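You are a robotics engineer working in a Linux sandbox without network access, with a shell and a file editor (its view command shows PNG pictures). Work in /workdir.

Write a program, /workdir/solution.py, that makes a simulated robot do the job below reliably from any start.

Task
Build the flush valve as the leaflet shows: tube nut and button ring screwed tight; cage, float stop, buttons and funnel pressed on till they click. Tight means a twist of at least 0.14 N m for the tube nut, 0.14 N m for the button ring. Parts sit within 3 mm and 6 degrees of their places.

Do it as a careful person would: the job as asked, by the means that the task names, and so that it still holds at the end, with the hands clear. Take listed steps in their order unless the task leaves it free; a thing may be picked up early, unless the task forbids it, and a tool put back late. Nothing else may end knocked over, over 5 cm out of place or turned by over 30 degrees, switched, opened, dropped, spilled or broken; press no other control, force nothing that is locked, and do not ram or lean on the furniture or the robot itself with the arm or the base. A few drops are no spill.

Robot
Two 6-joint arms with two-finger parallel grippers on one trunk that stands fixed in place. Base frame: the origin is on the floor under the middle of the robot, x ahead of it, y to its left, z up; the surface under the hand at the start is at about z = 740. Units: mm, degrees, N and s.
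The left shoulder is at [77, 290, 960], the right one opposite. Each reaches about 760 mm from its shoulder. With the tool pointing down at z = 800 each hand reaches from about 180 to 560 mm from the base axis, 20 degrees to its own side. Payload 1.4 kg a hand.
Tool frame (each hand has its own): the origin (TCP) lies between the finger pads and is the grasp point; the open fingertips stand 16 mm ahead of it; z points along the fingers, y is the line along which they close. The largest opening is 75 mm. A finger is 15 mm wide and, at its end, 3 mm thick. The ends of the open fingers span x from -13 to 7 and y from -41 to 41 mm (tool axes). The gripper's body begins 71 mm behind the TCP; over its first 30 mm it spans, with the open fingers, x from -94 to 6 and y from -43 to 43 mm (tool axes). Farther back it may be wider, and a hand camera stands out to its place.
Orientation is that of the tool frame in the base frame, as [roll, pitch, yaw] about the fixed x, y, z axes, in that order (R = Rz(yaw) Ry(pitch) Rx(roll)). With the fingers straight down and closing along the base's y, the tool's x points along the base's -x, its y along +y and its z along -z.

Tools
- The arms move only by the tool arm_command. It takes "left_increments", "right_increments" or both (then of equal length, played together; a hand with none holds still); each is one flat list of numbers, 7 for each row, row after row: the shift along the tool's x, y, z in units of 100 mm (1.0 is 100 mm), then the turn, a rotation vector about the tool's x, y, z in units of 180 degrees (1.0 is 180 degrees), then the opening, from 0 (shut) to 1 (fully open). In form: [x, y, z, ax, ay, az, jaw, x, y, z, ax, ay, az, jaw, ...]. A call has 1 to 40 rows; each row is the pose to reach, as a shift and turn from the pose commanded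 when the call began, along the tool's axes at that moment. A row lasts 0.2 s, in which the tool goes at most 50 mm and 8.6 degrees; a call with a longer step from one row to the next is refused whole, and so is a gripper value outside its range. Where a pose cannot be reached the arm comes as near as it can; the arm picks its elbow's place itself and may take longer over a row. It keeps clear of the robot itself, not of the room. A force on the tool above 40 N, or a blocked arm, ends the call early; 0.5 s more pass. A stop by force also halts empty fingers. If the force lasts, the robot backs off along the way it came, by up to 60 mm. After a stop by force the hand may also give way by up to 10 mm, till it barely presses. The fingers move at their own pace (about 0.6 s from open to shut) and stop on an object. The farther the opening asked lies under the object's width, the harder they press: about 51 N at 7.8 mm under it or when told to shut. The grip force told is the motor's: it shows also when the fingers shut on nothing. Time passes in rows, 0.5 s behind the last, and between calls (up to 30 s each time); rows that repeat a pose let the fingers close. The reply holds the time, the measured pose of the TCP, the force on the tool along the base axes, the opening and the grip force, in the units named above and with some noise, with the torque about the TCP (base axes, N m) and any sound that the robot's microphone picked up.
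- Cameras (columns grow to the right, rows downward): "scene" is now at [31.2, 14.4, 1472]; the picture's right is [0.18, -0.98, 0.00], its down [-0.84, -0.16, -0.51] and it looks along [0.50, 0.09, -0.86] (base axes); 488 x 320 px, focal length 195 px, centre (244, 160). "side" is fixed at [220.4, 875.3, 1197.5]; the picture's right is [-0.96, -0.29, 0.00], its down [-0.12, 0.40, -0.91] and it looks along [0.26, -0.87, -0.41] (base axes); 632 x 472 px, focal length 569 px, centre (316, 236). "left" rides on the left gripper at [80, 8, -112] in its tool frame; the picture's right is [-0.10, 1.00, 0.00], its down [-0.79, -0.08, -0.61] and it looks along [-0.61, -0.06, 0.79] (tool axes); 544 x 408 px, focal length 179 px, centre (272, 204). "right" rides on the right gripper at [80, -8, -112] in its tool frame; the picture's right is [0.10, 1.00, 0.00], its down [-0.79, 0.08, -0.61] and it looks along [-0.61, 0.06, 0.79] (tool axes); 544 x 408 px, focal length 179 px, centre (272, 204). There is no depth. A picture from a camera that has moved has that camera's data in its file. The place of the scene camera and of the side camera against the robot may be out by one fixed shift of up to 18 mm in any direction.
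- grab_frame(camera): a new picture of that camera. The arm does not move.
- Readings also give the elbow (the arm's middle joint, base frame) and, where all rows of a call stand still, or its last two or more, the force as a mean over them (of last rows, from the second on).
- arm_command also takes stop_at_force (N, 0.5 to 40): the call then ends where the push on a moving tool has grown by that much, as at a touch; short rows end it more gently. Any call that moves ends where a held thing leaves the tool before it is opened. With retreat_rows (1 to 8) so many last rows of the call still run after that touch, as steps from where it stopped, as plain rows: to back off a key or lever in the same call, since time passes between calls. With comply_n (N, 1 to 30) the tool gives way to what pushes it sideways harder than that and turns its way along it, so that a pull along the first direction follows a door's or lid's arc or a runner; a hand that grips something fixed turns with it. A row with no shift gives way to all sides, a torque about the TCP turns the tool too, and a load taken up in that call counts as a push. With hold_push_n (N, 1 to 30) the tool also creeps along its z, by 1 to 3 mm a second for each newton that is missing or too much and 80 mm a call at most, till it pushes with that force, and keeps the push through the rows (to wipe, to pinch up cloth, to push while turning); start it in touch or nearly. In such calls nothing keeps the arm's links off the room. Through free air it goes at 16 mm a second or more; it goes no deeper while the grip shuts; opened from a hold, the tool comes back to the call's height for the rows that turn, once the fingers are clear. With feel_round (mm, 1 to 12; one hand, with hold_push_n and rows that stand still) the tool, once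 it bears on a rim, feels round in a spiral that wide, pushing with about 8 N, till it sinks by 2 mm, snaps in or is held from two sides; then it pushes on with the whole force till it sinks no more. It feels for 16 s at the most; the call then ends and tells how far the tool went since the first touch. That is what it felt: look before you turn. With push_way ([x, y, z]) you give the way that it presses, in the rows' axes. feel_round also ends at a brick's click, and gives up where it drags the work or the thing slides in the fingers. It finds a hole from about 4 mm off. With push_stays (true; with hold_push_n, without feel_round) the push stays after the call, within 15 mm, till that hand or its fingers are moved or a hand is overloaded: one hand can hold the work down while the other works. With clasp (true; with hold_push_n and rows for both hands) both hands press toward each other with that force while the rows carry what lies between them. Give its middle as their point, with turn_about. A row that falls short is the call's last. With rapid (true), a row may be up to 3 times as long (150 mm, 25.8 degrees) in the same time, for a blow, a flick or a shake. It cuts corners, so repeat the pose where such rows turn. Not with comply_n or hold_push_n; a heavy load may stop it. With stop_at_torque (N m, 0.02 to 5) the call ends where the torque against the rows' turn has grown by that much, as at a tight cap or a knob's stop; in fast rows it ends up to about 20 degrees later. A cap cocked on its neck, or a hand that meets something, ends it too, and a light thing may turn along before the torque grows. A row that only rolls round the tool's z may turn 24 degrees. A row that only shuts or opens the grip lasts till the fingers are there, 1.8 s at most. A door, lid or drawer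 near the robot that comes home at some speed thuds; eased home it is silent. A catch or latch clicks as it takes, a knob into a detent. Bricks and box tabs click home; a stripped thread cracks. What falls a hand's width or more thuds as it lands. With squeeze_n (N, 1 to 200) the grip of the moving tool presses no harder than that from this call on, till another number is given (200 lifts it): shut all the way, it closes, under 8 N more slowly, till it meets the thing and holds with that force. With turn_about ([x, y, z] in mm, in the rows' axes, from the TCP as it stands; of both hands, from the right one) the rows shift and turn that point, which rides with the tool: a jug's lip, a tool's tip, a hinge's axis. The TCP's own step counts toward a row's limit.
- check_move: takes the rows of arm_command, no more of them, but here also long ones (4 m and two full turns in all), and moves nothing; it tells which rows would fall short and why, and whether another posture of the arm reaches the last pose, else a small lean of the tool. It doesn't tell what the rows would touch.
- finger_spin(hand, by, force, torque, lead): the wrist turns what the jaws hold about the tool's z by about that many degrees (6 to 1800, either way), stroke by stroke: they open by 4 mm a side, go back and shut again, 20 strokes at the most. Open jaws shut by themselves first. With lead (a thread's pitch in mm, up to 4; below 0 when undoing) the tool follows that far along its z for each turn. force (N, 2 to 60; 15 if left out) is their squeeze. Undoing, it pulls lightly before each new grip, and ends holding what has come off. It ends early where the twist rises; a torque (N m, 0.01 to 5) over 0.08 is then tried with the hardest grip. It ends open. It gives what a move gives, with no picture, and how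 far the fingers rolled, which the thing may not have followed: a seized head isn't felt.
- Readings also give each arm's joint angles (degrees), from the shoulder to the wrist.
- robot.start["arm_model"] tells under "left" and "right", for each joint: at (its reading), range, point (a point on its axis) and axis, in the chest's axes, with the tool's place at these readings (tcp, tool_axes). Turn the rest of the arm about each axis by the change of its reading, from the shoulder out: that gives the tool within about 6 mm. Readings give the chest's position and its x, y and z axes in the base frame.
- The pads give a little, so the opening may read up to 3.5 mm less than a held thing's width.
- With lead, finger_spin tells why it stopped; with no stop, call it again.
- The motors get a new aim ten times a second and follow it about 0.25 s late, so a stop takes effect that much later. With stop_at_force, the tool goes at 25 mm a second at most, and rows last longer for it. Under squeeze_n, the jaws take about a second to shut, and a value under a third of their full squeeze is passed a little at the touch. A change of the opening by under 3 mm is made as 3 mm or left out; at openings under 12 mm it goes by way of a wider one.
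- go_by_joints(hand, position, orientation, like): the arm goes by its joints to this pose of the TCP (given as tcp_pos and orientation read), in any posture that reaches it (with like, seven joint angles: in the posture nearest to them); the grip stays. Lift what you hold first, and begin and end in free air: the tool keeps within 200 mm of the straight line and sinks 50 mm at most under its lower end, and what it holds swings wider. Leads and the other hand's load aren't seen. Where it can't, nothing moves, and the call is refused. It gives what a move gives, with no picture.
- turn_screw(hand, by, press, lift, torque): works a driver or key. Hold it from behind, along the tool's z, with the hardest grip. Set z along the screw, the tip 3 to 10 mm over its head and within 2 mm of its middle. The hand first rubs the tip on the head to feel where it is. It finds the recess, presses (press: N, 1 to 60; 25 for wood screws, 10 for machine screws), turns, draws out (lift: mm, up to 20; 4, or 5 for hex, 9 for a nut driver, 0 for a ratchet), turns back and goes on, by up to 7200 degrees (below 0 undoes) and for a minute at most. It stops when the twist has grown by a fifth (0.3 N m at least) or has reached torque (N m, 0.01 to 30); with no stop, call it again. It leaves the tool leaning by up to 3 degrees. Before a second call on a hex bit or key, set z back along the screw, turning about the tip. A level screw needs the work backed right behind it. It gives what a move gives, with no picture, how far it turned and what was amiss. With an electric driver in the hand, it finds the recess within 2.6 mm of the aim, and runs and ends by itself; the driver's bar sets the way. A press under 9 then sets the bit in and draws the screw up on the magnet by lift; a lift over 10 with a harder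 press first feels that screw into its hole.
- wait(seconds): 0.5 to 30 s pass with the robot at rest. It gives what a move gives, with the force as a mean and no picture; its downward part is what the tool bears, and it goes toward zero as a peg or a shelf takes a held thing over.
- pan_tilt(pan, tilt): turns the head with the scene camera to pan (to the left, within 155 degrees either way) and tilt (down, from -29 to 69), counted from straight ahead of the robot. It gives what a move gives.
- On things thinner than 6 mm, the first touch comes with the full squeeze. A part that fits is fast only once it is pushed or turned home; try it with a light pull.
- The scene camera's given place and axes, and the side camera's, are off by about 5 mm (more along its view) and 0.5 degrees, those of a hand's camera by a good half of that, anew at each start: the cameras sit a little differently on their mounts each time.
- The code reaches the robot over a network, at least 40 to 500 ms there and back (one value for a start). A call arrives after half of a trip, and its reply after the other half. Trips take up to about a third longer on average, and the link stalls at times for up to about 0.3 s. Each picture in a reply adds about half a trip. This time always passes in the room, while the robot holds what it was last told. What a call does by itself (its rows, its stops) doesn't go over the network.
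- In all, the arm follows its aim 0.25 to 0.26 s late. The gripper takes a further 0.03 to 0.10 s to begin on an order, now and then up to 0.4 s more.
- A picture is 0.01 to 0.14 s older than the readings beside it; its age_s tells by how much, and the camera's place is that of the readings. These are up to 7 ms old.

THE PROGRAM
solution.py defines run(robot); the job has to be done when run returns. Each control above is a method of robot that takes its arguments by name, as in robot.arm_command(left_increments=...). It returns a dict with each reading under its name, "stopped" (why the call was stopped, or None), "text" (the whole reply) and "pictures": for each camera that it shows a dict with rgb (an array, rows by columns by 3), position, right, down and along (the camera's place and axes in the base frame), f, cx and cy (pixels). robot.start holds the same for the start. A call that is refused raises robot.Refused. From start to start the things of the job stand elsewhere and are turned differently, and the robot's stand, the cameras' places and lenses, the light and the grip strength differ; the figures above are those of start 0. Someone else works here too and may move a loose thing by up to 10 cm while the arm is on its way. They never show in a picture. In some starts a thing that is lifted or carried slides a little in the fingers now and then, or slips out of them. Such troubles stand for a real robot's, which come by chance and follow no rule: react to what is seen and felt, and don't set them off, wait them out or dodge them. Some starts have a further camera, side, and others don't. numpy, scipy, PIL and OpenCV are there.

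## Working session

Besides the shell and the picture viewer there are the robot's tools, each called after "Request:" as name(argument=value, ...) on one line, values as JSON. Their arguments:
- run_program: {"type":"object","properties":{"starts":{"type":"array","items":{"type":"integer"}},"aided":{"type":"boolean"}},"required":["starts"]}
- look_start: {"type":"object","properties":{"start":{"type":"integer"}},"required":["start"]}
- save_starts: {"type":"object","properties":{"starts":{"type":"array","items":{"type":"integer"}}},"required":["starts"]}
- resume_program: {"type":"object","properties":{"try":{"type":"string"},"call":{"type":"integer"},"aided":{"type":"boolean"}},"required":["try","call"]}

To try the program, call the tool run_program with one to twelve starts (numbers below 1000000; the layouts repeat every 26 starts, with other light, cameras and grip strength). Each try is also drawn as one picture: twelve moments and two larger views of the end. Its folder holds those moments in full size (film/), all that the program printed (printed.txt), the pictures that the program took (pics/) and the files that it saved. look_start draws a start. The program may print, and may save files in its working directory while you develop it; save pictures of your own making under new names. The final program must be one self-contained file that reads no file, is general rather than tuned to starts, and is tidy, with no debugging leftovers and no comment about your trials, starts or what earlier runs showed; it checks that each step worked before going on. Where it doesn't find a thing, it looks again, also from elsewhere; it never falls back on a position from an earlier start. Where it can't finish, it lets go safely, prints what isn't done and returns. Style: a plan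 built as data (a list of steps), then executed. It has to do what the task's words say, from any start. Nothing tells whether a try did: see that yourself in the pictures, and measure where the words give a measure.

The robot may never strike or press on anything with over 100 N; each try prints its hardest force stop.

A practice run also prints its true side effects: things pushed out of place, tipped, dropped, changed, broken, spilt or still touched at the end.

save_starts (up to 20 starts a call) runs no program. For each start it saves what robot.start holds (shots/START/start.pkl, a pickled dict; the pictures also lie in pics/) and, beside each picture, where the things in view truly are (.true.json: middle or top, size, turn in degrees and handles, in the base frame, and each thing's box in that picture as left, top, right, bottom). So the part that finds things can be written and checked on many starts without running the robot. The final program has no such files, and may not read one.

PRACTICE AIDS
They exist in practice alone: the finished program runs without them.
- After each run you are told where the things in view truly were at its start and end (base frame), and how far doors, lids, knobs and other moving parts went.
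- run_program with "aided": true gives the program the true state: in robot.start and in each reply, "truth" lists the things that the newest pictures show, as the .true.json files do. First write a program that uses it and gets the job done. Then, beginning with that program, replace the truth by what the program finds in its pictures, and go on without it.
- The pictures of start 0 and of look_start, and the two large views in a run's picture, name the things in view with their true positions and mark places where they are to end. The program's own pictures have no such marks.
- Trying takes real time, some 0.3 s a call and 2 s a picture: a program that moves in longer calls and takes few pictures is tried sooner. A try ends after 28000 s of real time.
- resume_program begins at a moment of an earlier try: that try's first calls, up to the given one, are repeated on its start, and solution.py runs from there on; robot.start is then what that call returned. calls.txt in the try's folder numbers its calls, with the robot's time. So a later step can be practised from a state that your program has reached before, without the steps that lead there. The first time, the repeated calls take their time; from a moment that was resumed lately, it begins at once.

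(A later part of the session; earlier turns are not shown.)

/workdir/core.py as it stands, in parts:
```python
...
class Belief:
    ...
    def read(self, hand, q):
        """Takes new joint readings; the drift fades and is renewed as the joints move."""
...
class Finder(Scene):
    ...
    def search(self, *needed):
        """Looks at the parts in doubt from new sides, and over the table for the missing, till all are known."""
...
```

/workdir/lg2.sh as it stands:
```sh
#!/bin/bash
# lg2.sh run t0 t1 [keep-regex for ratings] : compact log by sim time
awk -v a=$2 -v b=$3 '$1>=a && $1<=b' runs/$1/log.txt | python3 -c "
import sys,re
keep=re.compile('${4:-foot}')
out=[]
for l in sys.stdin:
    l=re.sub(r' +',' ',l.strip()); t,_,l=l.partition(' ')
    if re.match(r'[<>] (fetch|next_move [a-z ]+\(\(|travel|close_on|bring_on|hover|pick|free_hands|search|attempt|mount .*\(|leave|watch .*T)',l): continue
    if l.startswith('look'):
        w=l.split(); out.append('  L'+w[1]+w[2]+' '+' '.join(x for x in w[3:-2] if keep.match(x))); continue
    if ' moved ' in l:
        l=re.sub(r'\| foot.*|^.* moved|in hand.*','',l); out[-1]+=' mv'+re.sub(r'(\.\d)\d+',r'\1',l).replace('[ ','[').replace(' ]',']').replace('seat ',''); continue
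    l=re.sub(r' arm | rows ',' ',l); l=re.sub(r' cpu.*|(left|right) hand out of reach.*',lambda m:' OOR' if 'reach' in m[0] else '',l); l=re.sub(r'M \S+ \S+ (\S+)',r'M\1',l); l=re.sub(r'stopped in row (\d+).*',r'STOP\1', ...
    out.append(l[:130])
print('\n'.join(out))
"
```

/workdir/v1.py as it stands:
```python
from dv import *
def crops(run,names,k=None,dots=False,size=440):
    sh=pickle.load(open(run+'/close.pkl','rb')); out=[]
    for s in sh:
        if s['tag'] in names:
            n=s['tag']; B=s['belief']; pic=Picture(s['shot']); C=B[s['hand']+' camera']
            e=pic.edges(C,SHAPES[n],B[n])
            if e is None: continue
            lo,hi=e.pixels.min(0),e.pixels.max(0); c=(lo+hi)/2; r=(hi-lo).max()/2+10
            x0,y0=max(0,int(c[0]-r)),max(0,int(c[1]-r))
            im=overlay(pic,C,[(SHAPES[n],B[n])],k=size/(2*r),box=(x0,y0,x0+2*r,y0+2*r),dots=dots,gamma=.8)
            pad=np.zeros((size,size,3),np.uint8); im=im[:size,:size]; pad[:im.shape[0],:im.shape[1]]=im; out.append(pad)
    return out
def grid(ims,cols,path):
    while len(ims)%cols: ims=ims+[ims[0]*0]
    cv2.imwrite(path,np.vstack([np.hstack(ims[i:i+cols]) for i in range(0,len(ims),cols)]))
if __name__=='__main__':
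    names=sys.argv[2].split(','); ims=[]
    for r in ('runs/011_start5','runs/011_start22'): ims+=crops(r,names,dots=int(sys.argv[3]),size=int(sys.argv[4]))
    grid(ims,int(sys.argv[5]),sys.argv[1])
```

```bash
cd /workdir && cat src/g_scene.py src/f_arms.py
```

```text
# ---------------------------------------------------------------- the scene

def best_first(merit):
    order = np.argsort(-merit, axis=None)
    return order[np.isfinite(merit.flat[order])]


class Scene:
    """What stands where, and the moves and views that this leaves free."""

    def __init__(self, robot):
        self.robot = robot
        self.belief = Belief([*SHAPES, 'left camera', 'right camera', 'head'])
        self.arms = Arms(robot, self.belief)
        self.fixtures, self.table, self.leaflet, self.site = [], None, None, None
        self.held = {}          # hand: the part that it grips, and the grasp
        self.random = np.random.default_rng(0)
        self.mounts = {hand: inv(self.arms.read_pose(hand)) @ Picture(robot.start['pictures'][hand]).stated
                       for hand in SIDE}
        for hand, mount in self.mounts.items():
            self.belief.put(hand + ' camera', hand, mount, spread([2, 2, 5], 0.3), mount)

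    def parts(self):
        return [name for name in SHAPES if name in self.belief]

    def root(self, name):
        """The hand that carries a part, or None."""
        while name not in (None, *SIDE):
            name = self.belief.parent[name]
        return name

    def arm_solids(self, hand, q, opening=None):
        """The solids of an arm and their poses at the readings q; with an opening given, of the empty hand."""
        belief = self.belief
        frames = [belief.base(hand) @ T for T in links(hand, q + belief.bend(hand, q))]
        held = [(SHAPES[name], frames[-1] @ inv(belief[hand]) @ belief[name])
                for name in self.parts() if self.root(name) == hand and opening is None]
        solids = gripper(hand, opening or round(self.arms.opening(hand)))
        return [(solid, frames[-1]) for solid in solids] + held + [(solid, frames[k]) for k, solid in ARM_LINKS]

    def other_arm(self, hand):
        return self.arm_solids(OTHER[hand], self.arms.joints(OTHER[hand]))

    def standing(self, but=()):
        return self.fixtures + [(SHAPES[name], self.belief[name]) for name in self.parts()
                                if name not in but and not self.root(name)]

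    def room(self, hand, q, obstacles, opening=None, arm=None):
        """The gap that the arm keeps at each of the readings q; arm is the other arm's solids.

        With an opening given the hand is at work, and its fingertips may come closer than the rest.
        """
        solids, least = self.arm_solids(hand, q, opening), np.full(len(q), FAR)
        for k, (solid, poses) in enumerate(solids):
            near = obstacles + [(TRUNK, np.eye(4))] * (k < len(solids) - 2)
            gaps = np.minimum(clearance(solid, poses, near), headroom(solid, poses))
            least = np.minimum(least, 3 * gaps + 1.5 if opening and k == 0 else gaps)
            if arm:
                least = np.minimum(least, clearance(solid, poses, arm, ARM_MARGIN))
        return least

    def ease_of(self, hand, poses, obstacles, opening, rise=40, strict=True, push=0, arm=None):
        """How comfortably the hand works at each pose, up to rise mm above it, and pushing down; -inf where it can't."""
        merit, flat = np.full(poses.shape[:-2], -np.inf), poses.reshape(-1, 4, 4)
        k = np.flatnonzero((flat[:, 2, 2] < 0.1) & (abs(flat[:, 2, 1]) < 0.55))
        q, raised = self.belief.reach(hand, flat[k]), self.belief.reach(hand, lifted(flat[k], rise))
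        pressed = self.arms.pushing(hand, q, [0, 0, 12], push)
        margin = np.min([joint_margin(q), joint_margin(raised), joint_margin(pressed) + 4], axis=0)
        keep = (margin > (7 if strict else 1)) & (abs(q - raised).max(1) < 60)
        keep &= np.all([headroom(solid, flat[k]) > 0.5 for solid in gripper(hand, opening)], axis=0)
        k, margin = k[keep], margin[keep]
        gap = self.room(hand, q[keep], obstacles, opening, self.other_arm(hand) if self.busy(OTHER[hand]) else arm)
        for solid, T in self.arm_solids(hand, pressed[keep], opening)[:-2] if push else ():
            gap = np.minimum(gap, clearance(solid, T, [(TRUNK, np.eye(4))], ARM_MARGIN))
        slant = ((180 - tilt(flat[k])) / 40) ** 2 + 4 * abs(flat[k, 2, 1])
        cost = 12 / gap.clip(0.5, 15) + 12 / margin.clip(1, 30) + slant
        merit.flat[k] = np.where(gap > (3 if strict else 0.5), -cost, -np.inf)
        return merit

    def grasp_merits(self, hand, name, T, spare, **needs):
        """Rates every grasp and heading for the part at T."""
        (every, clear), obstacles = grasps(name), self.standing([name])
        merit = np.full(clear.shape, -np.inf)
        for width in {g.width for g in every}:
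            rows = [k for k, g in enumerate(every) if g.width == width and clear[k].any()]
            poses = T @ np.array([every[k].tool(HEADINGS) for k in rows])
            usable = clear[rows]
            rated = np.full(usable.shape, -np.inf)
            rated[usable] = self.ease_of(hand, poses[usable], obstacles, every[rows[0]].opening(spare), **needs)
            merit[rows] = rated
        return merit

    def route(self, hand, goal):
        """Joint stations that lead to the goal in free air, or None; it climbs from both ends till they can be joined."""
        belief, obstacles, arm = self.belief, self.standing(), self.other_arm(hand)
        ends = np.array([self.arms.joints(hand), goal])
        gaps, places, known = self.room(hand, ends, obstacles, arm=arm), belief.tool(hand, ends)[:, :3, 3], {}

        def free(a, b, margin):
            key = a.tobytes() + b.tobytes(), margin
            if key not in known:
                q = np.linspace(a, b, int(abs(b - a).max() / 2.5) + 3)
                away = norm(belief.tool(hand, q)[:, None, :3, 3] - places, axis=2)
                wanted = np.minimum(margin, (gaps - 1.5 + margin / 150 * away).min(1))
                known[key] = (self.room(hand, q, obstacles, arm=arm) >= wanted).all()
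            return known[key]

        def climb(q, margin, jitter):
            chain = [q]
            for rise in (30, 50, 60, 70):
                T = belief.tool(hand, chain[-1])
                steps = np.r_[[belief.reach(hand, shift(z=rise) @ T)], chain[-1] + self.random.normal(0, jitter, (40, 6))]
                steps = steps.clip(JOINT_MIN + 3, JOINT_MAX - 3)
                gain = (belief.tool(hand, steps)[:, 2, 3] - T[2, 3]).clip(None, rise)
                merit = gain + 2 * self.room(hand, steps, obstacles, arm=arm) - norm(steps - chain[-1], axis=1) / 4
                chain += list(islice((q for q in steps[best_first(merit)[:6]] if free(chain[-1], q, margin)), 1))
            return chain

        if gaps[1] < 0:
            return None
        if free(*ends, 18):
            return [goal]
        for margin, jitter in ((18, 4), (18, 8), (18, 14), (14, 20), (12, 8), (12, 14), (10, 25), (10, 25)):
            out, back = (climb(q, margin, jitter) for q in ends)
            for i, j in sorted(np.ndindex(len(out), len(back)), key=sum):
                if free(out[i], back[j], margin):
                    way = out[:i + 1] + back[j::-1]
                    for k in range(len(way) - 2, 0, -1):
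                        if free(way[k - 1], way[k + 1], margin):
                            del way[k]
                    return way[1:]
        return None

    def above(self, hand, T):
        """The lowest pose straight over T at which the hand has room to swing, open and shut, or else the roomiest."""
        poses = shift(z=np.arange(0, 200, 15)) @ T
        q = self.belief.reach(hand, poses)
        gaps = self.room(hand, q, self.standing(), arm=self.other_arm(hand))
        passable = np.logical_and.accumulate((joint_margin(q) > 2) & (gaps > gaps[0] - 1.5))
        if not self.busy(hand):
            gaps = np.minimum(gaps, clearance(MITTEN, poses, self.standing()) + 8)
        return poses[np.where(passable, gaps.clip(None, 14), -np.inf).argmax()]

    def travel(self, hand, T, opening=None):
        """Takes the hand to T through free air, and the other hand out of its way if need be."""
        arms, belief = self.arms, self.belief
        first = self.above(hand, belief[hand])
        if first[2, 3] > belief[hand][2, 3] + 1:
            arms.line(hand, first, mm=25, hold=0)
        if opening:
            arms.grip(hand, opening)
        last = self.above(hand, T)
        way = self.route(hand, belief.reach(hand, last))
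        if way is None and not self.busy(OTHER[hand]) and not self.parked(OTHER[hand]) and T is not PARK[hand]:
            self.park(OTHER[hand])
            way = self.route(hand, belief.reach(hand, last))
        if way is None:
            raise NoWay('no free way for the %s hand' % hand)
        arms.sweep(hand, way)
        if last[2, 3] > T[2, 3] + 1:
            arms.line(hand, T, mm=20)

    def busy(self, hand):
        return hand in self.held

    def parked(self, hand):
        return norm((self.belief[hand] - PARK[hand])[:3, 3]) < 50

    def park(self, hand):
        if not self.parked(hand) and not self.busy(hand):
            self.travel(hand, PARK[hand])

    def make_way(self, hand, poses, opening=None):
        """Parks the other hand if it is near where this one is going to work."""
        solids = self.arm_solids(hand, self.belief.reach(hand, np.array(poses)), opening)
        if min(clearance(solid, T, self.other_arm(hand), ARM_MARGIN).min() for solid, T in solids) < 18:
            self.park(OTHER[hand])

    def views(self, hand, point, merit, distances=(130, 170, 220), but=(), arm=None):
        """The poses from which the hand's camera sees the point, best first; merit rates the directions to the camera."""
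        mount = self.belief.local[hand + ' camera']
        rays = np.array([(turn('y', -a) @ turn('x', b))[:3, 2]
                         for a, b in ((14, -28), (14, 28), (33, -38), (33, 38), (0, -40), (0, 40))])
        spots = mount[:3, 3] + np.multiply.outer(distances, rays).reshape(-1, 3)
        heading, lean = np.mgrid[-180:180:15, -25:81:13].reshape(2, -1)
        poses = (shift(*point) @ down(heading, lean)[:, None] @ shift(*-spots.T)).reshape(-1, 4, 4)
        poses = np.r_[poses, [self.belief[hand]]]
        q = self.belief.reach(hand, poses)
        eyes, seen = carry(poses, mount[:3, 3]), carry(inv(poses @ mount), point)
        score = merit(unit(eyes - point)) - np.log(seen[:, 2].clip(1)) - norm(q - self.arms.joints(hand), axis=1) / 400
        score[-1] += 0.3 if (abs(seen[-1, :2]) / [0.9, 0.6] < seen[-1, 2]).all() else -np.inf
        keep = (joint_margin(q) > 6) & np.isfinite(score) & (abs(q[:, 0]) < 100)
        arm = self.other_arm(hand) if arm is None else arm
        for solid, T in self.standing(but) + arm[1:2]:
            if solid.distance(carry(inv(T), point)) > 0:
                keep[keep] = ~solid.hides(carry(inv(T), eyes[keep]), carry(inv(T), point))
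        keep[-1] &= not any(solid.hides(mount[None, :3, 3], carry(inv(poses[-1]), point))[0]
                            for solid, _ in self.arm_solids(hand, q[-1])[:2])
        order = best_first(np.where(keep, score, -np.inf))
        for first in range(0, len(order), 60):
            batch = order[first:first + 60]
            yield from poses[batch[self.room(hand, q[batch], self.standing(), arm=arm) > 15]][::4]

    def go_and_see(self, hand, point, merit, **options):
        """Takes the hand to the best view of the point that it can get to; tells whether there was one."""
        for T in islice(self.views(hand, point, merit, **options), 3):
            try:
                if norm(log(inv(T) @ self.belief[hand])) > 1e-3:
                    self.travel(hand, T)
                return True
            except NoWay:
                continue
        return False

    def frame(self, camera):
        return Picture(self.robot.grab_frame(camera=camera)['pictures'][camera])

    def shoot(self, hand):
        """A picture taken with the arm at rest; the camera's stated place tells where the arm has crept to."""
        for _ in range(4):
            picture, before = self.frame(hand), self.belief[hand]
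            self.belief.read(hand, joints_for(hand, picture.stated @ inv(self.mounts[hand])))
            if norm((self.belief[hand] - before)[:3, 3]) < 0.7:
                break
        return picture

    def look(self, hand, *doubts):
        """Takes a picture and fits the belief to it; returns how well it bears out each part in view."""
        return self.study(self.shoot(hand), hand, *doubts)

    def study(self, picture, hand, *doubts):
        """For doubts, each a part and a spread, it also tries whether these parts have moved by so much."""
        solids = {name: (SHAPES[name], COLOUR[name]) for name in self.parts()}
        own, other = gripper(hand, round(self.arms.opening(hand)))[:2], self.other_arm(hand)
        other = other[:3] + other[-len(ARM_LINKS):]

        @lru_cache(maxsize=1)
        def placed(belief):
            return {name: (SHAPES[name], belief[name]) for name in solids}, [(solid, belief[hand]) for solid in own]

        def screens(belief, name):
            parts, fingers = placed(belief)
            return [v for n, v in parts.items() if n != name] + fingers + other

        prior = self.belief
        belief, rating = align(prior, picture, hand + ' camera', solids, screens)
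        if len(rating) > 1 and mean_share(rating.values()) < 0.55:
            loose = prior.copy()
            loose.unsettle(hand)
            other_belief, second = align(loose, picture, hand + ' camera', solids, screens)
            if mean_share(second.values()) > max(mean_share(rating.values()) + 0.12, 0.55):
                prior, belief, rating = loose, other_belief, second
        doubts = [doubt for doubt in doubts if doubt[0] in rating and rating[doubt[0]][1] < 0.7]
        if doubts:
            loose = prior.copy()
            for doubt in doubts:
                loose.loosen(*doubt)
            loose, second = align(loose, picture, hand + ' camera', solids, screens)
            if any(second[name][1] > max(rating[name][1] + 0.12, FAIR) for name, *_ in doubts if name in second):
                belief, rating = loose, second
        self.belief.become(belief)
        return rating

    def calibrate(self, hand, picture):
        """Fits the camera's place on the hand to the outline of the empty fingers."""
        fingers = {hand: (Fingers(self.arms.opening(hand)), 'dark')}
        belief, rating = align(self.belief, picture, hand + ' camera', fingers, lambda *_: [])
        if rating[hand][1] > 0.7:
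            self.belief.become(belief)
        return rating[hand][1] > 0.7


PARK = {hand: shift(200, 450 * side, 1000) @ down(20 * side, 0) for hand, side in SIDE.items()}


# ---------------------------------------------------------------- moving the arms

COMPLIANCE = np.array([0.8, 0.82, 0.82, 2.9, 6.3, 6.3])      # degrees per N m
FRICTION = np.array([0.13, 0.4, 0.27, 0.3, 0.17, 0.19])      # degrees by which a joint trails its command
FULL_OPENING = 75.0


class Trouble(Exception):
    """A step went wrong in a way that another attempt may mend."""


class NoWay(Trouble):
    """No free path leads to where a hand should go."""


def ease(path, mm, degrees):
    """Where along a dense list of poses the rows fall (as fractional indices), starting and ending at half pace."""
    step = inv(path[:-1]) @ path[1:]
    angle = deg(np.arccos(((np.trace(step, axis1=1, axis2=2) - 2) / 2).clip(-1, 1)))
    length = np.r_[0, np.maximum(norm(step[:, :3, 3], axis=1) / mm, angle / degrees).cumsum()]
    pace = np.r_[0.5, np.ones(max(int(np.ceil(length[-1] - 1)), 0)), 0.5] if length[-1] > 0.5 else np.ones(1)
    return np.interp(pace.cumsum() / pace.sum() * length[-1], length, np.arange(len(path)))


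class Arms:
    """Sends rows, keeps track of the commanded poses and hands the readings to the belief."""

    def __init__(self, robot, belief):
        self.robot, self.belief, self.reply = robot, belief, robot.start
        self.aim = {hand: self.read_pose(hand) for hand in SIDE}
        self.jaw = {hand: min(self.opening(hand), FULL_OPENING) for hand in SIDE}
        self.sense = {hand: np.zeros(6) for hand in SIDE}      # the way that each joint has last turned
        self.bias = {hand: np.zeros(6) for hand in SIDE}       # command less reading, apart from friction and load
        self.trust = dict.fromkeys(SIDE, 1.0)                  # how much the last move's outcome tells of the bias
        self.loaded = dict.fromkeys(SIDE, False)
        self.astray = set()                                    # hands whose commanded pose is only roughly known
        self.heard = ''
        self.take(robot.start)

    def read_pose(self, hand):
        R = Rotation.from_euler('xyz', self.reply[hand + '_orientation'], degrees=True)
        return pose(R.as_matrix(), self.reply[hand + '_tcp_pos'])

    def joints(self, hand):
        return self.belief.joints[hand]

    def opening(self, hand):
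        return self.reply[hand + '_opening']

    def load(self, hand):
        """Force and torque on the tool."""
        force = self.reply.get(hand + '_mean force') or self.reply[hand + '_contact_force']
        return np.r_[force, self.reply[hand + '_ft_torque']]

    def take(self, reply):
        self.reply = reply
        self.heard += ''.join(line for line in reply['text'].splitlines() if line.startswith('heard'))
        for hand in SIDE:
            self.belief.read(hand, joints_for(hand, self.read_pose(hand)))

    def send(self, hand, joints, hold=1, **options):
        """Commands a list of joint angles, row by row; tells whether the arm was let run to the end."""
        poses = [self.aim[hand]]
        for T in links(hand, np.clip(joints, JOINT_MIN - 3, JOINT_MAX + 0.5))[-1]:
            x = log(inv(poses[-1]) @ T)
            count = int(max(norm(x[:3]) / 48, deg(norm(x[3:])) / 8.3)) + 1
            poses += list(between(poses[-1], T, np.arange(1, count + 1) / count))
        return self.play(hand, poses[1:] + poses[-1:] * hold, **options)

    def play(self, hand, poses, may_stop=False, **options):
        for first in range(0, len(poses), 40):
            rows = [np.r_[log(inv(self.aim[hand]) @ T) / np.repeat([100, np.pi], 3), self.jaw[hand] / FULL_OPENING]
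                    for T in poses[first:first + 40]]
            self.take(self.robot.arm_command(**{hand + '_increments': np.ravel(rows).tolist()}, **options))
            self.aim[hand] = poses[first + len(rows) - 1]
            if self.reply['stopped']:
                self.start_afresh(hand)
                if not may_stop:
                    raise Trouble(self.reply['stopped'])
                return False
            if 'as far as the arm can' in self.reply['text']:
                self.astray.add(hand)
                return False
        return True

    def start_afresh(self, hand):
        """Takes the pose that is read for the one that is commanded."""
        self.aim[hand], self.loaded[hand], self.trust[hand] = self.read_pose(hand), False, 1.0
        self.bias[hand], self.sense[hand] = np.zeros((2, 6))
        self.astray.discard(hand)

    def commanded(self, hand):
        return joints_for(hand, self.aim[hand])

    def lead(self, hand, q):
        """The commands that take the joints through the readings q against their friction."""
        if hand in self.astray and not self.loaded[hand]:
            self.start_afresh(hand)
        sense, now, rows = np.zeros(6), self.joints(hand), []
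        if not self.loaded[hand]:
            shown = (self.commanded(hand) - now - FRICTION * self.sense[hand]).clip(-5, 5)
            self.bias[hand] += self.trust[hand] * (shown - self.bias[hand])
        self.trust[hand] = 0.4 + 0.6 * np.tanh(abs(q[-1] - now).max() / 6)
        for goal in q:
            sense, now = sense + (np.sign(goal - now) - sense) * (1 - np.exp(-abs(goal - now) / (0.6 * FRICTION))), goal
            rows.append(goal + self.bias[hand] + FRICTION * sense)
        self.sense[hand] = sense
        return np.array(rows)

    def sweep(self, hand, stations):
        """Moves by the joints through free air."""
        if hand in self.astray:
            self.start_afresh(hand)
        self.sense[hand] = np.tanh(stations[-1] - ([self.joints(hand)] + stations)[-2])
        stations = [self.commanded(hand), *stations[:-1], stations[-1] + FRICTION * self.sense[hand]]
        rows = [a + (b - a) * at / 40 for a, b in zip(stations, stations[1:])
                for at in ease(links(hand, np.linspace(a, b, 41))[-1], 42, 7.5)]
        self.loaded[hand], self.trust[hand] = False, 1.0
        if not self.send(hand, rows):
            raise NoWay('the %s hand falls short on its way' % hand)

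    def pushing(self, hand, q, point, force):
        """The commands with which a point of the tool pushes down with a force, where at q it would just touch."""
        points, axes, T = joint_screws(hand, q)
        return q - force * COMPLIANCE * np.cross(axes, carry(T, point)[..., None, :] - points)[..., 2] / 1000

    def follow(self, hand, path, mm=12.0, degrees=7.0, hold=1, touch=False, **options):
        """Takes the true tool along a dense list of poses.

        touch tells that the move may end against something, so that the next one begins by taking the load off.
        """
        at, q = ease(path, mm, degrees), self.belief.reach(hand, path)
        rows = self.lead(hand, np.stack([np.interp(at, np.arange(len(path)), column) for column in q.T], 1))
        self.loaded[hand] = touch
        return self.send(hand, rows, hold, **options)

    def line(self, hand, T, **options):
        """Takes the true tool straight to T."""
        return self.follow(hand, between(self.belief[hand], T, np.linspace(0, 1, 9)), **options)

    def bear(self, hand, q, point, forces, hold=2, **options):
        """Pushes down with these forces in turn."""
        self.loaded[hand] = True
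        return self.send(hand, self.pushing(hand, q, point, np.reshape(forces, (-1, 1))), hold, **options)

    def grip(self, hand, opening, squeeze=200):
        self.jaw[hand] = float(np.clip(opening, 0, FULL_OPENING))
        if not self.play(hand, [self.aim[hand]], may_stop=True, squeeze_n=squeeze):
            self.play(hand, [self.aim[hand]], may_stop=True)

    def steady_load(self, hand, count):
        """The mean of so many readings of force and torque."""
        loads = [self.load(hand)]
        for _ in range(count - 1):
            self.take(self.robot.wait(seconds=0.5))
            loads.append(self.load(hand))
        return np.mean(loads, axis=0)
```

```bash
cd /workdir && cat ov.py | head -40; python3 ov.py 030_start67 236,237,242,243,247,254 0 420
```

```text
"""ov.py run calls [dots] [size] [radius px] [focus]: crops of looks with the belief drawn in"""
from harness import *
from v1 import grid
def crop(run,n,dots=1,size=400,rad_=None,focus=None):
    d=pickle.load(open('/workdir/runs/%s/ov/%04d.pkl'%(run,n),'rb')); B=d['after']; pic=Picture(d['shot']); C=B[d['hand']+' camera']; f=focus or d['focus']
    items=[(SHAPES[k],B[k]) for k in SHAPES if k in B]
    if f in B and rad_!=0:
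        X=carry(inv(C)@B[f],SHAPES[f].middle); c=pic.project(X); r=rad_ or max(30,1.4*SHAPES[f].radius*pic.focal/X[2])
    else: c=np.array([272,204]); r=272
    x0,y0=[int(np.clip(c[i]-r,0,max(0,pic.extent[i]-2*r))) for i in (0,1)]
    im=overlay(pic,C,items,k=size/(2*r),box=(x0,y0,x0+2*r,y0+2*r),dots=dots,gamma=.8)
    pad=np.zeros((size,size,3),np.uint8); im=im[:size,:size]; pad[:im.shape[0],:im.shape[1]]=im
    cv2.putText(pad,'%d%s'%(n,d['hand'][0]),(4,18),0,.6,(0,255,255),2); return pad
if __name__=='__main__':
    a=sys.argv; ims=[crop(a[1],int(n),*[int(v) for v in a[3:6]],*a[6:]) for n in a[2].split(',')]
    size=ims[0].shape[0]; grid(ims,min(len(ims),1600//size),'/workdir/v/a.png')
```

View /workdir/v/a.png

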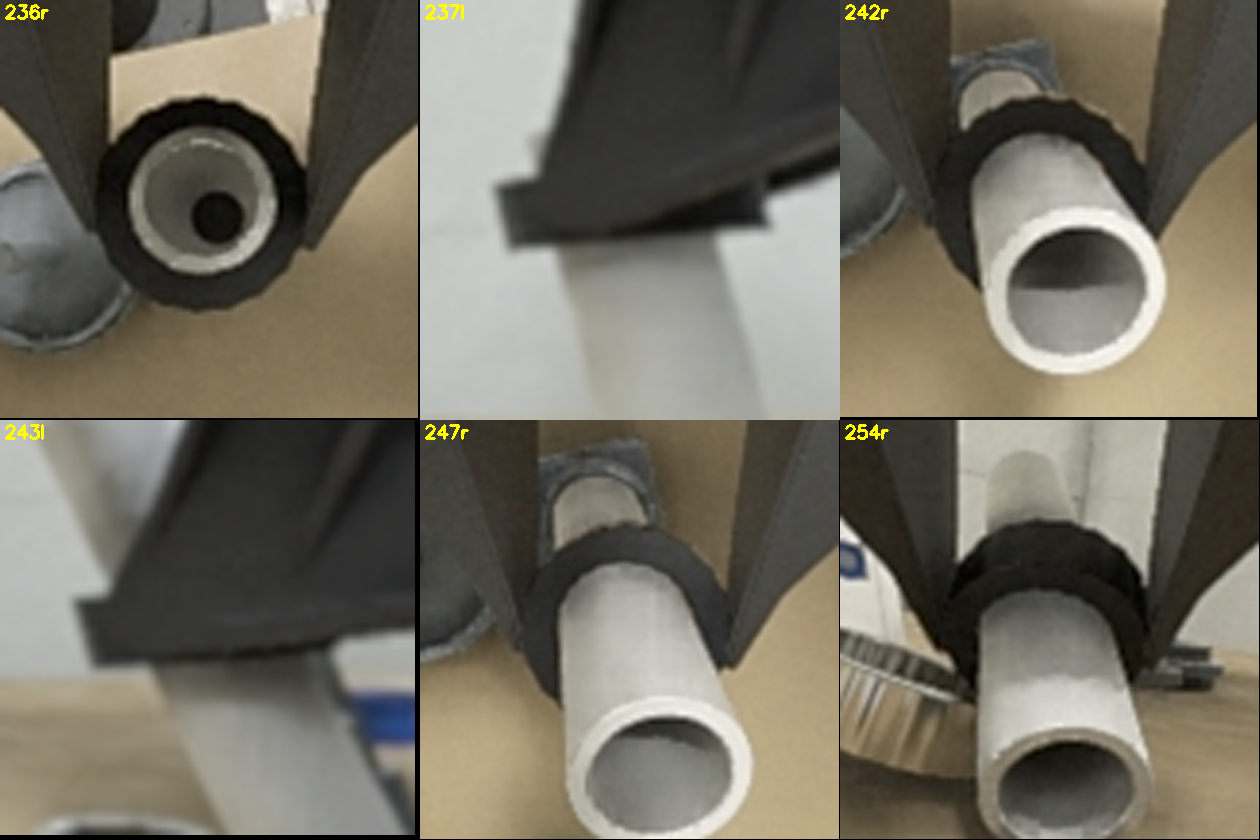

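```bash
cd /workdir && ./lg2.sh 030_start64 305 470 'nuut|tube' | cut -c1-160 | grep -v "^> park" | head -110
```

```text
#156 l 1 {sq: 35} 330.2 94.2 762.5 F 1 -0 0 M-0.07 jaw 40.9 34.3
#157 l 4 332.6 93.7 791.4 F -0 0 -2 M0.03 jaw 40.9 34.5
  Ll#158 tube:95 nuut:89 mv [-0.4 -0.4 0.1] 
> put_down left T(440,240,740;yaw 0 tilt 0)
#159 l 7 424.4 256.1 783.9 F -2 1 1 M0.00 jaw 55.9 0.1 INJECTED: the held thing left the tool
PRINT Trouble: INJECTED: the held thing left the tool
#160 l 1 {sq: 35} 424.5 256.1 783.0 F 1 -0 -0 M-0.01 jaw 0.0 0.1
#161 l 1 {sq: 2.5} 424.5 256.1 783.0 F 0 -0 0 M-0.02 jaw 0.0 0.2
> lose nut
#162 l 3 424.5 256.1 783.0 F -0 -0 0 M0.03 jaw 0.0 0.0
#163 l 1 {sq: 200} 424.8 256.1 783.3 F -1 -0 1 M-0.02 jaw 50.4 0.0
#164 l 4 425.7 255.6 818.9 F -0 -0 -1 M0.01 jaw 50.4 0.1
#165 l 11 184.8 439.9 1003.4 F -4 -1 -2 M-0.05 jaw 50.4 0.1
#166 r 11 208.1 -449.2 1000.8 F 2 -1 0 M-0.03 jaw 50.6 0.1
#167 l 17 242.4 179.6 820.4 F -0 0 -0 M0.04 jaw 50.4 0.0
  Ll#169 tube:96
  Ll#169 tube:96 nuut:79
unsure nut:0.6
#170 l 19 524.4 105.4 822.2 F -2 0 1 M-0.06 jaw 50.4 0.0
  Ll#171 tube:94 nuut:72
  Ll#171 tube:95 nuut:72
unsure nut:1.1
#172 l 15 518.1 350.9 834.2 F -2 -1 -2 M-0.05 jaw 50.4 0.1
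  Ll#175 nuut:75
  Ll#175 nuut:75
unsure
FOUND nut T(420,176,740;yaw 4 tilt 0) trust 1.6 TRUE ([404.0, 193.0, 747.0], 0)
> prepare
== checkpoint foot call 175
> mount tube
< next_move (right,G(h108 l140),-105.00,T(410,23,753;yaw 90 tilt 90),False)
> seize right tube G(h108 l140) -105.00
#176 r 1 {sq: 200} 206.9 -449.2 1001.0 F 1 -1 0 M0.02 jaw 37.6 0.2
#177 r 17 511.7 1.1 908.2 F -5 -1 -1 M0.03 jaw 37.6 0.1
#178 r 6 512.1 1.0 839.7 F -1 -1 2 M-0.01 jaw 37.6 0.2
  Lr#180 tube:68 nuut:77 mv [0.2 -2.8 -0.] 
#181 r 6 516.4 1.8 773.2 F 7 1 -2 M0.00 jaw 37.6 0.0
  Lr#183 tube:66 mv [-0. -1.4 -0.] 
#184 r 2 510.6 1.9 773.0 F 13 2 -4 M0.05 jaw 37.6 0.1
  Lr#186 tube:70 mv [-0. -0.4 -0.] 
#187 r 2 511.1 1.9 773.3 F 1 1 -1 M0.02 jaw 37.6 0.0
  Lr#189 tube:73 mv [-0. 0. -0.] 
#190 r 2 516.2 3.2 780.8 F -2 -0 -0 M0.01 jaw 37.6 0.1
  Lr#192 tube:74 mv [-0. -0. -0.] 
#193 r 2 515.5 3.2 779.8 F 8 2 -2 M0.05 jaw 37.6 0.1
  Lr#195 tube:76 mv [0. -0.7 -0.] 
#196 r 2 515.8 2.8 778.9 F -0 0 1 M-0.01 jaw 37.6 0.1
  Lr#197 tube:68 mv [-0. -0.5 -0.] 
#198 r 1 {sq: 35} 515.7 2.7 778.7 F -2 -0 1 M-0.01 jaw 25.0 30.4
#199 r 4 513.7 2.5 806.7 F -0 0 -0 M0.00 jaw 25.0 30.1
  Lr#201 tube:66 nuut:97 mv [-0.7 0.2 -0.8] 
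> put_down right T(410,23,753;yaw 90 tilt 90)
#202 r 29 387.1 149.7 806.5 F -1 -2 -0 M-0.06 jaw 24.8 34.4
#203 r 3 387.0 149.3 793.3 F -1 -0 2 M-0.02 jaw 24.8 34.8
  Lr#205 tube:57 nuut:87 mv [0.9 1.1 0.3] 
#206 r 4 390.8 156.0 782.1 F 1 -1 3 M-0.04 jaw 24.8 34.7
#207 r 8 390.7 157.8 780.8 F -2 -4 6 M0.06 jaw 24.8 34.6
#208 r 3 390.7 159.8 783.4 F 3 2 -1 M0.06 jaw 24.8 34.3
#209 r 1 {sq: 200} 389.6 158.7 781.7 F 0 -0 0 M0.06 jaw 33.8 0.0
#210 r 4 380.9 154.5 809.4 F 1 0 -0 M0.01 jaw 33.8 0.0
  Lr#212 tube:60 nuut:75 mv [-0.7 0. 0.] 
< next_move (left,G(h108 l-45),-180.00,None,True)
> seize left tube G(h108 l-45) -180.00
#213 r 22 217.3 -445.7 1000.4 F 2 -0 -0 M0.02 jaw 33.8 0.1
#214 l 1 {sq: 200} 516.9 350.3 835.2 F -2 -0 -1 M0.02 jaw 38.4 0.0
#215 l 33 403.9 167.3 791.3 F 0 1 1 M0.01 jaw 38.4 0.0
  Ll#217 tube:0 nuut:72 mv [-0. 0.2 -0.] 
  Ll#217 tube:43 nuut:65 mv [0.6 -55.2 0.] 
  Ll#217 tube:39 nuut:65 mv [-33.2 -41.3 0.] 
  Ll#217 tube:33 nuut:66 mv [-0. 0.1 -0.] 
  Ll#217 tube:28 nuut:65 mv [-0. 0.1 -0.] 
  Ll#217 tube:30 nuut:65 mv [-0. 0.1 -0.] 
  Ll#218 tube:0 nuut:78 mv [-0. 0.3 -0.] 
  Ll#218 tube:47 nuut:70 mv [-0.7 -56.3 0.] 
  Ll#218 tube:41 nuut:70 mv [-33.9 -45.2 0.] 
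  Ll#218 tube:34 nuut:72 mv [-0. 0.2 -0.] 
  Ll#218 tube:28 nuut:69 mv [-0. 0.2 -0.] 
  Ll#218 tube:32 nuut:70 mv [-0. 0.2 -0.] 
> lose tube
PRINT Trouble: the tube is not where it was
#219 l 6 406.4 168.9 912.7 F -0 -1 -2 M0.01 jaw 38.4 0.1
#220 l 13 486.6 327.7 925.0 F 5 -1 2 M-0.04 jaw 38.4 0.0
  Ll#221 tube:54 nuut:89 mv [-0. -0. -0.1] 
  Ll#221 tube:55 nuut:89 mv [-0. 0. -0.] 
unsure tube:0.0
#222 l 15 153.6 -41.2 948.0 F -2 8 -4 M0.00 jaw 38.4 0.0
  Ll#224 tube:58 mv [-0. -0.3 -0.] 
  Ll#224 tube:61 mv [0. -0.2 -0.] 
unsure tube:0.0
#225 l 9 187.6 -110.6 950.9 F -0 1 0 M-0.02 jaw 38.4 0.0
  Ll#227 tube:57 mv [0. -0. 0.] 
  Ll#227 tube:57 mv [0. 0.1 0.] 
unsure tube:0.0
#228 r 9 391.5 -295.0 956.4 F -0 1 0 M0.02 jaw 33.8 0.0
  Lr#229 tube:41 nuut:26 mv [0. 0.2 0.] 
  Lr#229 tube:42 nuut:28 mv [0. 0. 0.] 
unsure tube:0.0
#230 l 17 486.9 345.0 946.2 F -4 -0 -1 M-0.01 jaw 38.4 0.0
  Ll#231 tube:57 nuut:83 mv [-0.1 0.3 0.] 
  Ll#231 tube:41 nuut:72 mv [1.7 2.7 0.] 
unsure tube:0.2
#232 l 19 411.3 149.4 917.4 F 2 -1 -0 M0.01 jaw 38.4 0.1
  Ll#234 tube:41 nuut:55 mv [0.2 -0.1 -0.] 
  Ll#234 tube:44 nuut:55 mv [0. 0. 0.] 
unsure tube:0.3
#235 l 2 411.4 150.4 917.1 F -0 -0 0 M0.01 jaw 38.4 0.1
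  Ll#237 tube:40 nuut:58 mv [0. -0.4 -0.] 
  Ll#237 tube:40 nuut:58 mv [0.1 -0.5 -0.] 
unsure tube:0.3
#238 r 19 214.6 -48.9 926.3 F 3 1 0 M0.04 jaw 33.8 0.0
```

View /workdir/runs/030_start64/film.png

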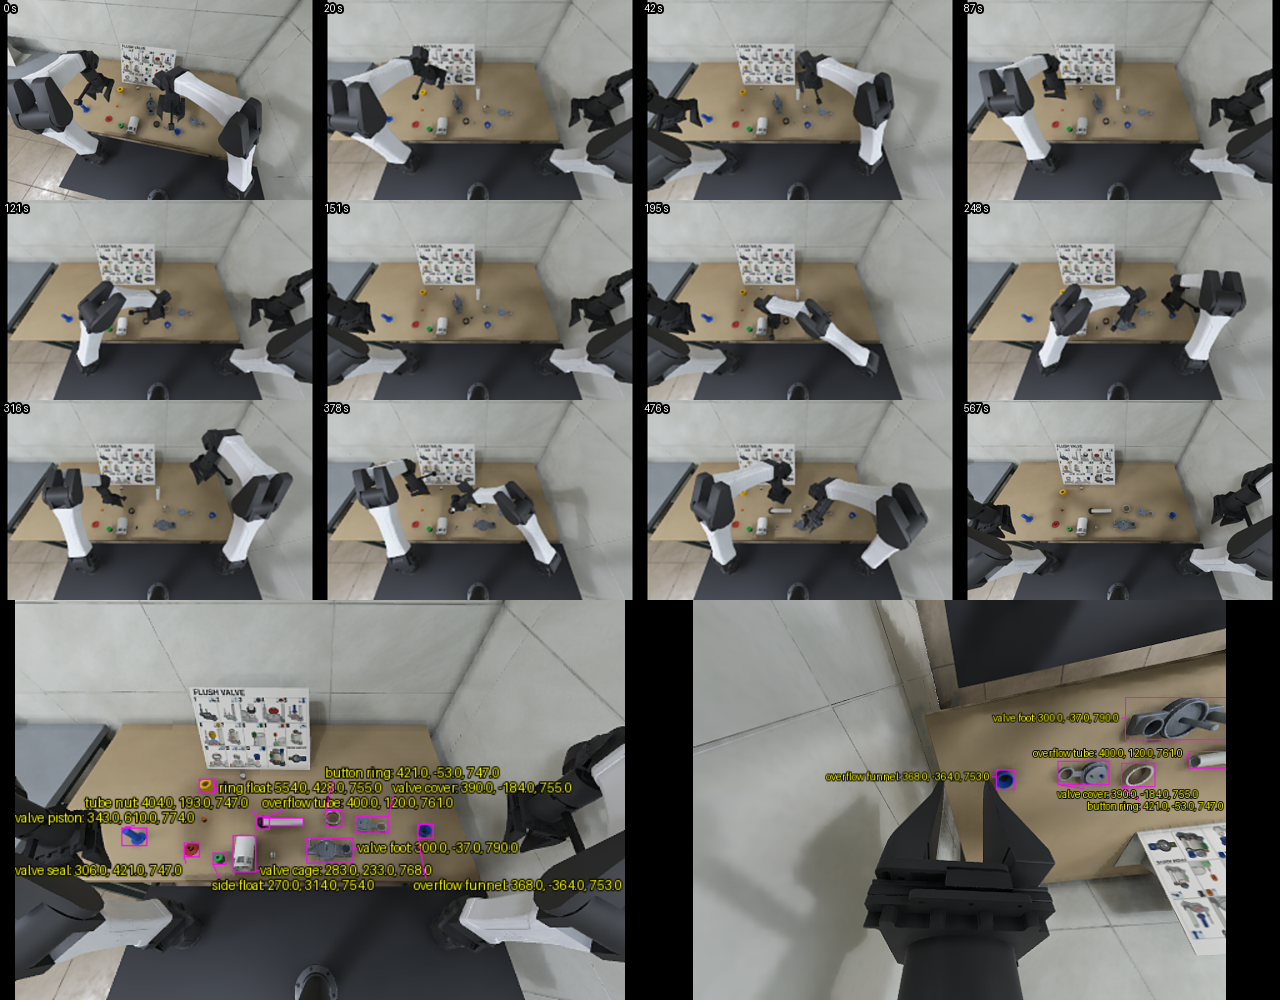

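```bash
cd /workdir && grep -n "passed its limit" runs/030_start62/log.txt | cut -c1-200; t=$(grep "passed its limit" runs/030_start62/log.txt | head -1 | awk '{print int($1)}'); ./lg2.sh 030_start62 $((t-12)) $((t+6)) 'foot' | cut -c1-150; echo; ./lg2.sh 030_start68 85 118 'foot' | cut -c1-150; echo;  ./lg2.sh 030_start68 2120 2185 'fuel|tube' | cut -c1-150
```

```text
348: 227.0     #130 arm l rows 25  362.3 120.4 826.8 F -6 1 0 M -0.10 -0.05 -0.09 jaw 24.2 0.0 INJECTED: the held thing left the tool stopped in row 25 (left hand): the force on the tool passed its li
#120 l 6 381.5 198.8 787.5 F 2 -1 0 M0.00 jaw 22.0 0.1
  Ll#122 foot:69 mv [0. -0. 0.] 
#123 l 2 379.4 200.9 787.3 F 2 -1 -1 M-0.03 jaw 22.0 0.1
  Ll#125 foot:65 mv [0. -0. 0.] 
#126 l 1 {sq: 35} 379.5 201.5 788.3 F 1 -2 -0 M-0.04 jaw 9.3 37.7
#127 l 4 378.1 203.5 814.5 F 0 0 -2 M-0.03 jaw 9.3 38.2
  Ll#129 foot:62 mv [-0.1 -1.4 -0.4] 
> put_down left T(370,105,740;yaw 90 tilt 0)
#130 l 25 362.3 120.4 826.8 F -6 1 0 M-0.09 jaw 24.2 0.0 INJECTED: the held thing left the tool STOP25
PRINT Trouble: INJECTED: the held thing left the tool
#131 l 1 {sq: 35} 363.3 121.0 827.0 F 0 -0 -0 M-0.02 jaw 0.0 7.2
> lose foot
#132 l 3 363.2 121.0 827.0 F 0 -0 -0 M0.00 jaw 0.0 7.0
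#133 l 1 {sq: 200} 363.3 121.3 826.9 F -2 1 0 M-0.02 jaw 18.0 0.2
#134 l 4 362.4 125.8 860.0 F -0 0 -1 M-0.01 jaw 18.0 0.1
> park left

#37 r 1 {sq: 200} 491.8 -367.3 873.0 F 0 0 0 M0.00 jaw 30.8 0.0
#38 r 21 311.9 2.7 786.1 F 1 1 2 M0.00 jaw 30.8 0.1
  Lr#39 foot:76 mv [-0.1 -0.1 -0.] 
#40 r 4 308.9 4.3 762.6 F -0 -0 1 M0.00 jaw 30.8 0.1
  Lr#41 foot:94 mv [-0. 0. 0.] 
#42 r 1 {sq: 200} 308.9 4.7 762.6 F 0 -0 1 M0.00 jaw 18.0 20.9
#43 r 4 310.7 4.4 791.3 F 0 0 -1 M0.03 jaw 18.0 20.9
  Lr#44 foot:78 mv [-0.3 0.3 -0.] 
> put_down right T(305,-150,740;yaw 0 tilt 0)
#45 r 6 311.1 -143.5 785.3 F 2 1 -0 M-0.02 jaw 18.0 21.6
  Lr#46 foot:77 mv [-0. 0.1 0.] 
#47 r 4 310.5 -143.8 764.5 F -0 1 1 M-0.01 jaw 18.0 21.2
#48 r 4 310.3 -143.6 759.7 F -2 -1 4 M0.01 jaw 18.0 20.9
#49 r 3 310.5 -144.0 760.1 F 1 1 -1 M0.04 jaw 18.0 20.6
#50 r 1 {sq: 200} 310.3 -143.6 760.2 F -1 -0 0 M-0.02 jaw 27.0 0.0
#51 r 4 312.7 -142.8 795.2 F -1 0 -2 M-0.01 jaw 27.0 0.0
  Lr#52 foot:76 mv [-0.2 -0.4 -0.] 
< move None
< clear_away None
> move foot (T(325,45,740;yaw 90 tilt 0))
< next_move (right,G(h50 l30),60.00,T(325,45,740;yaw 90 tilt 0),True)
> seize right foot G(h50 l30) 60.00
#53 r 1 {sq: 200} 313.1 -141.9 796.3 F -1 -1 -1 M0.02 jaw 22.1 0.1
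#54 r 9 568.7 -37.6 866.2 F -8 -4 -1 M0.01 jaw 22.1 0.0
  Lr#56 foot:80 mv [0.7 1.5 0.] 
#57 r 2 568.2 -34.5 863.2 F 4 3 -1 M0.02 jaw 22.1 0.1
#58 r 6 577.5 -30.5 825.2 F 11 7 5 M0.08 jaw 22.1 0.1
  Lr#60 foot:74 mv [-0.2 -0. -0.] 
PRINT Trouble: the right hand does not get round the foot
> prepare
> move foot (T(325,45,740;yaw 90 tilt 0))
< next_move (right,G(h50 l30),60.00,T(325,45,740;yaw 90 tilt 0),True)
> seize right foot G(h50 l30) 60.00
#61 r 3 565.8 -36.3 843.0 F -6 -4 -0 M-0.01 jaw 22.1 0.1

#1447 r 2 337.5 124.8 940.6 F 4 7 2 M0.02 jaw 40.6 32.0
  Lr#1448 tube:55 fuel:84 mv [0.4 0.1 -0.3] off [-0.4 1.3 18.1] tilt [-0.3 -0.6] 
  Ll#1450 tube:43 fuel:61 mv [-0.3 0.3 0.6] off [-0.5 1.0 18.6] tilt [-0.3 -0.6] 
#1451 r 3 336.4 124.2 932.0 F -1 -1 -1 M0.02 jaw 40.6 31.9
  Lr#1453 tube:71 fuel:81 mv [-0.1 0.1 -0.6] off [-1.9 -0.2 10.3] tilt [0.2 0.3] 
  Ll#1455 fuel:61 mv [-0.1 -0.1 0.6] off [-1.9 -0.3 10.8] tilt [0.2 0.3] 
#1456 r 7 337.9 124.4 931.5 F 2 4 3 M-0.02 jaw 40.6 31.9
  Lr#1457 tube:28 fuel:88 mv [-0.1 -0.1 -0.5] off [-0.5 0.6 9.3] tilt [0.2 0.5] 
  Ll#1459 fuel:68 mv [-0.3 -0.4 0.7] off [-0.5 0.2 10.1] tilt [0.3 0.9] 
#1460 r 8 338.8 125.0 920.9 F 4 7 3 M-0.03 jaw 40.6 32.2
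  Lr#1461 tube:59 fuel:84 mv [-0. -0.2 -0.8] off [1. 1.0 -1.0] tilt [0.4 0.8] 
  Ll#1463 fuel:78 mv [0.1 -0.3 0.2] off [1.0 0.9 -0.8] tilt [0.4 1.] 
> press right funnel
#1464 r 1 {sq: 200} 338.9 125.0 920.9 F 3 6 2 M0.00 jaw 40.4 53.1
#1465 r 4 336.0 125.4 918.3 F 0 2 9 M0.03 jaw 40.4 52.9
#1466 r 4 335.3 125.6 916.3 F 0 1 16 M0.05 jaw 40.4 52.9
#1467 r 4 334.7 125.3 914.7 F -1 -0 21 M0.01 jaw 40.4 52.7
#1468 r 4 333.5 124.4 912.6 F -0 1 26 M0.00 jaw 40.4 52.7
#1469 r 4 332.9 123.9 906.7 F -3 -2 27 M0.03 jaw 40.4 53.0
#1470 r 4 336.0 128.8 919.7 F 1 3 34 M0.00 jaw 40.4 53.2 STOP4
#1471 r 5 336.1 128.6 919.4 F 0 1 3 M0.00 jaw 40.4 53.0
#1472 r 3 336.2 128.4 919.4 F 1 1 3 M0.00 jaw 40.4 52.8
#1473 r 1 {sq: 200} 335.4 126.4 917.1 F 0 0 2 M-0.04 jaw 50.4 0.1
#1474 r 4 334.6 122.3 929.7 F -1 -2 -0 M0.02 jaw 50.4 0.0
> look_on_base funnel (right,left) (0)
  Lr#1477 tube:64 fuel:91 mv [-0.7 1.4 -1.9] off [0.3 0.1 -1.8] tilt [1.1 1.] 
  Ll#1477 fuel:76 mv [-0.1 -0. 0.5] off [0.3 0.0 -1.3] tilt [1.1 0.9] 
< look_on_base True
PRINT Trouble: the funnel has not clicked
> mount funnel
> regrip funnel
> park right
#1478 r 2 334.0 121.9 943.7 F -4 -7 -3 M0.00 jaw 50.4 0.0
#1479 r 20 195.6 -457.5 1011.2 F 1 -1 1 M-0.01 jaw 50.4 0.0
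> seize left funnel G(h25 l0) 60.00 200
#1480 l 1 {sq: 200} 195.3 129.5 984.7 F -0 -0 -0 M0.01 jaw 49.9 0.0
#1481 l 30 341.5 115.5 931.7 F -1 1 -1 M-0.02 jaw 49.9 0.1
  Ll#1483 tube:51 fuel:87 mv [-0.7 0. -0.1] off [0.3 0.0 -1.4] tilt [1.2 0.9] 
#1484 l 3 338.2 111.3 926.0 F 1 -2 2 M-0.02 jaw 49.9 0.1
#1485 l 3 337.8 110.9 910.6 F 1 0 1 M0.01 jaw 49.9 0.1
  Ll#1486 tube:58 fuel:91 mv [-0.2 0. -0.1] off [0.3 0.0 -1.4] tilt [1.3 1.] 
#1487 l 1 {sq: 200} 337.0 110.5 909.3 F -0 0 0 M0.01 jaw 40.0 53.7
< regrip left
> press left funnel
#1488 l 1 {sq: 200} 337.0 110.5 909.3 F -1 1 0 M0.00 jaw 40.0 54.2
#1489 l 4 337.2 112.0 908.3 F 0 0 10 M0.01 jaw 40.0 54.2
#1490 l 4 337.4 111.9 907.5 F -3 1 16 M0.00 jaw 40.0 54.3 heard: snap
#1491 l 5 336.9 110.5 909.6 F -4 2 1 M-0.02 jaw 40.0 53.4
#1492 l 3 337.7 110.6 909.9 F -1 1 0 M0.00 jaw 40.0 54.4
#1493 l 1 {sq: 200} 337.9 110.8 909.8 F 0 0 0 M0.02 jaw 50.1 0.0
```

```bash
cd /workdir && cp -r src src_bak10 && python3 - <<'E'
import re,glob
# how often was the part unrated in the first look_on_base?
for f in sorted(glob.glob('runs/0[23][09]_start*/log.txt')):
    L=open(f).read().split('\n'); out=[]
    for i,l in enumerate(L):
        m=re.search(r'> look_on_base ([a-z ]+) \(',l)
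        if m:
            n=m[1]; key=n[:2]+n[-2:]+':'; j=i+1; v=[]
            while '< look_on_base' not in L[j]:
                if '  look ' in L[j]: v+=re.findall(key+r'(\d+)',L[j]) or ['-']
                j+=1
            if not any(x!='-' and int(x)>55 for x in v): out.append((n,v,L[j].split()[3]))
    print(f[5:16],out)
E
grep -n "FAIR *=" src/*.py; python3 ov.py 030_start68 56,60 1 500 0
```

```text
020_start25 []
020_start3/ []
020_start7/ []
029_start52 []
029_start53 [('nut', ['-', '52'], 'True'), ('seal', ['13', '0'], 'False'), ('seal', ['0', '0'], 'False'), ('seal', ['0', '-'], 'False')]
029_start54 []
029_start55 []
029_start57 []
029_start58 []
029_start61 [('nut', ['-', '48'], 'True')]
030_start62 []
030_start63 []
030_start64 []
030_start65 [('ring float', ['-', '-'], 'True')]
030_start67 []
030_start68 []
030_start69 [('side float', ['0', '0'], 'False'), ('side float', ['-', '-'], 'True')]
src/e_belief.py:14:FAIR = 0.35       # the share of its edges that a picture must bear out for a solid to count as seen
```

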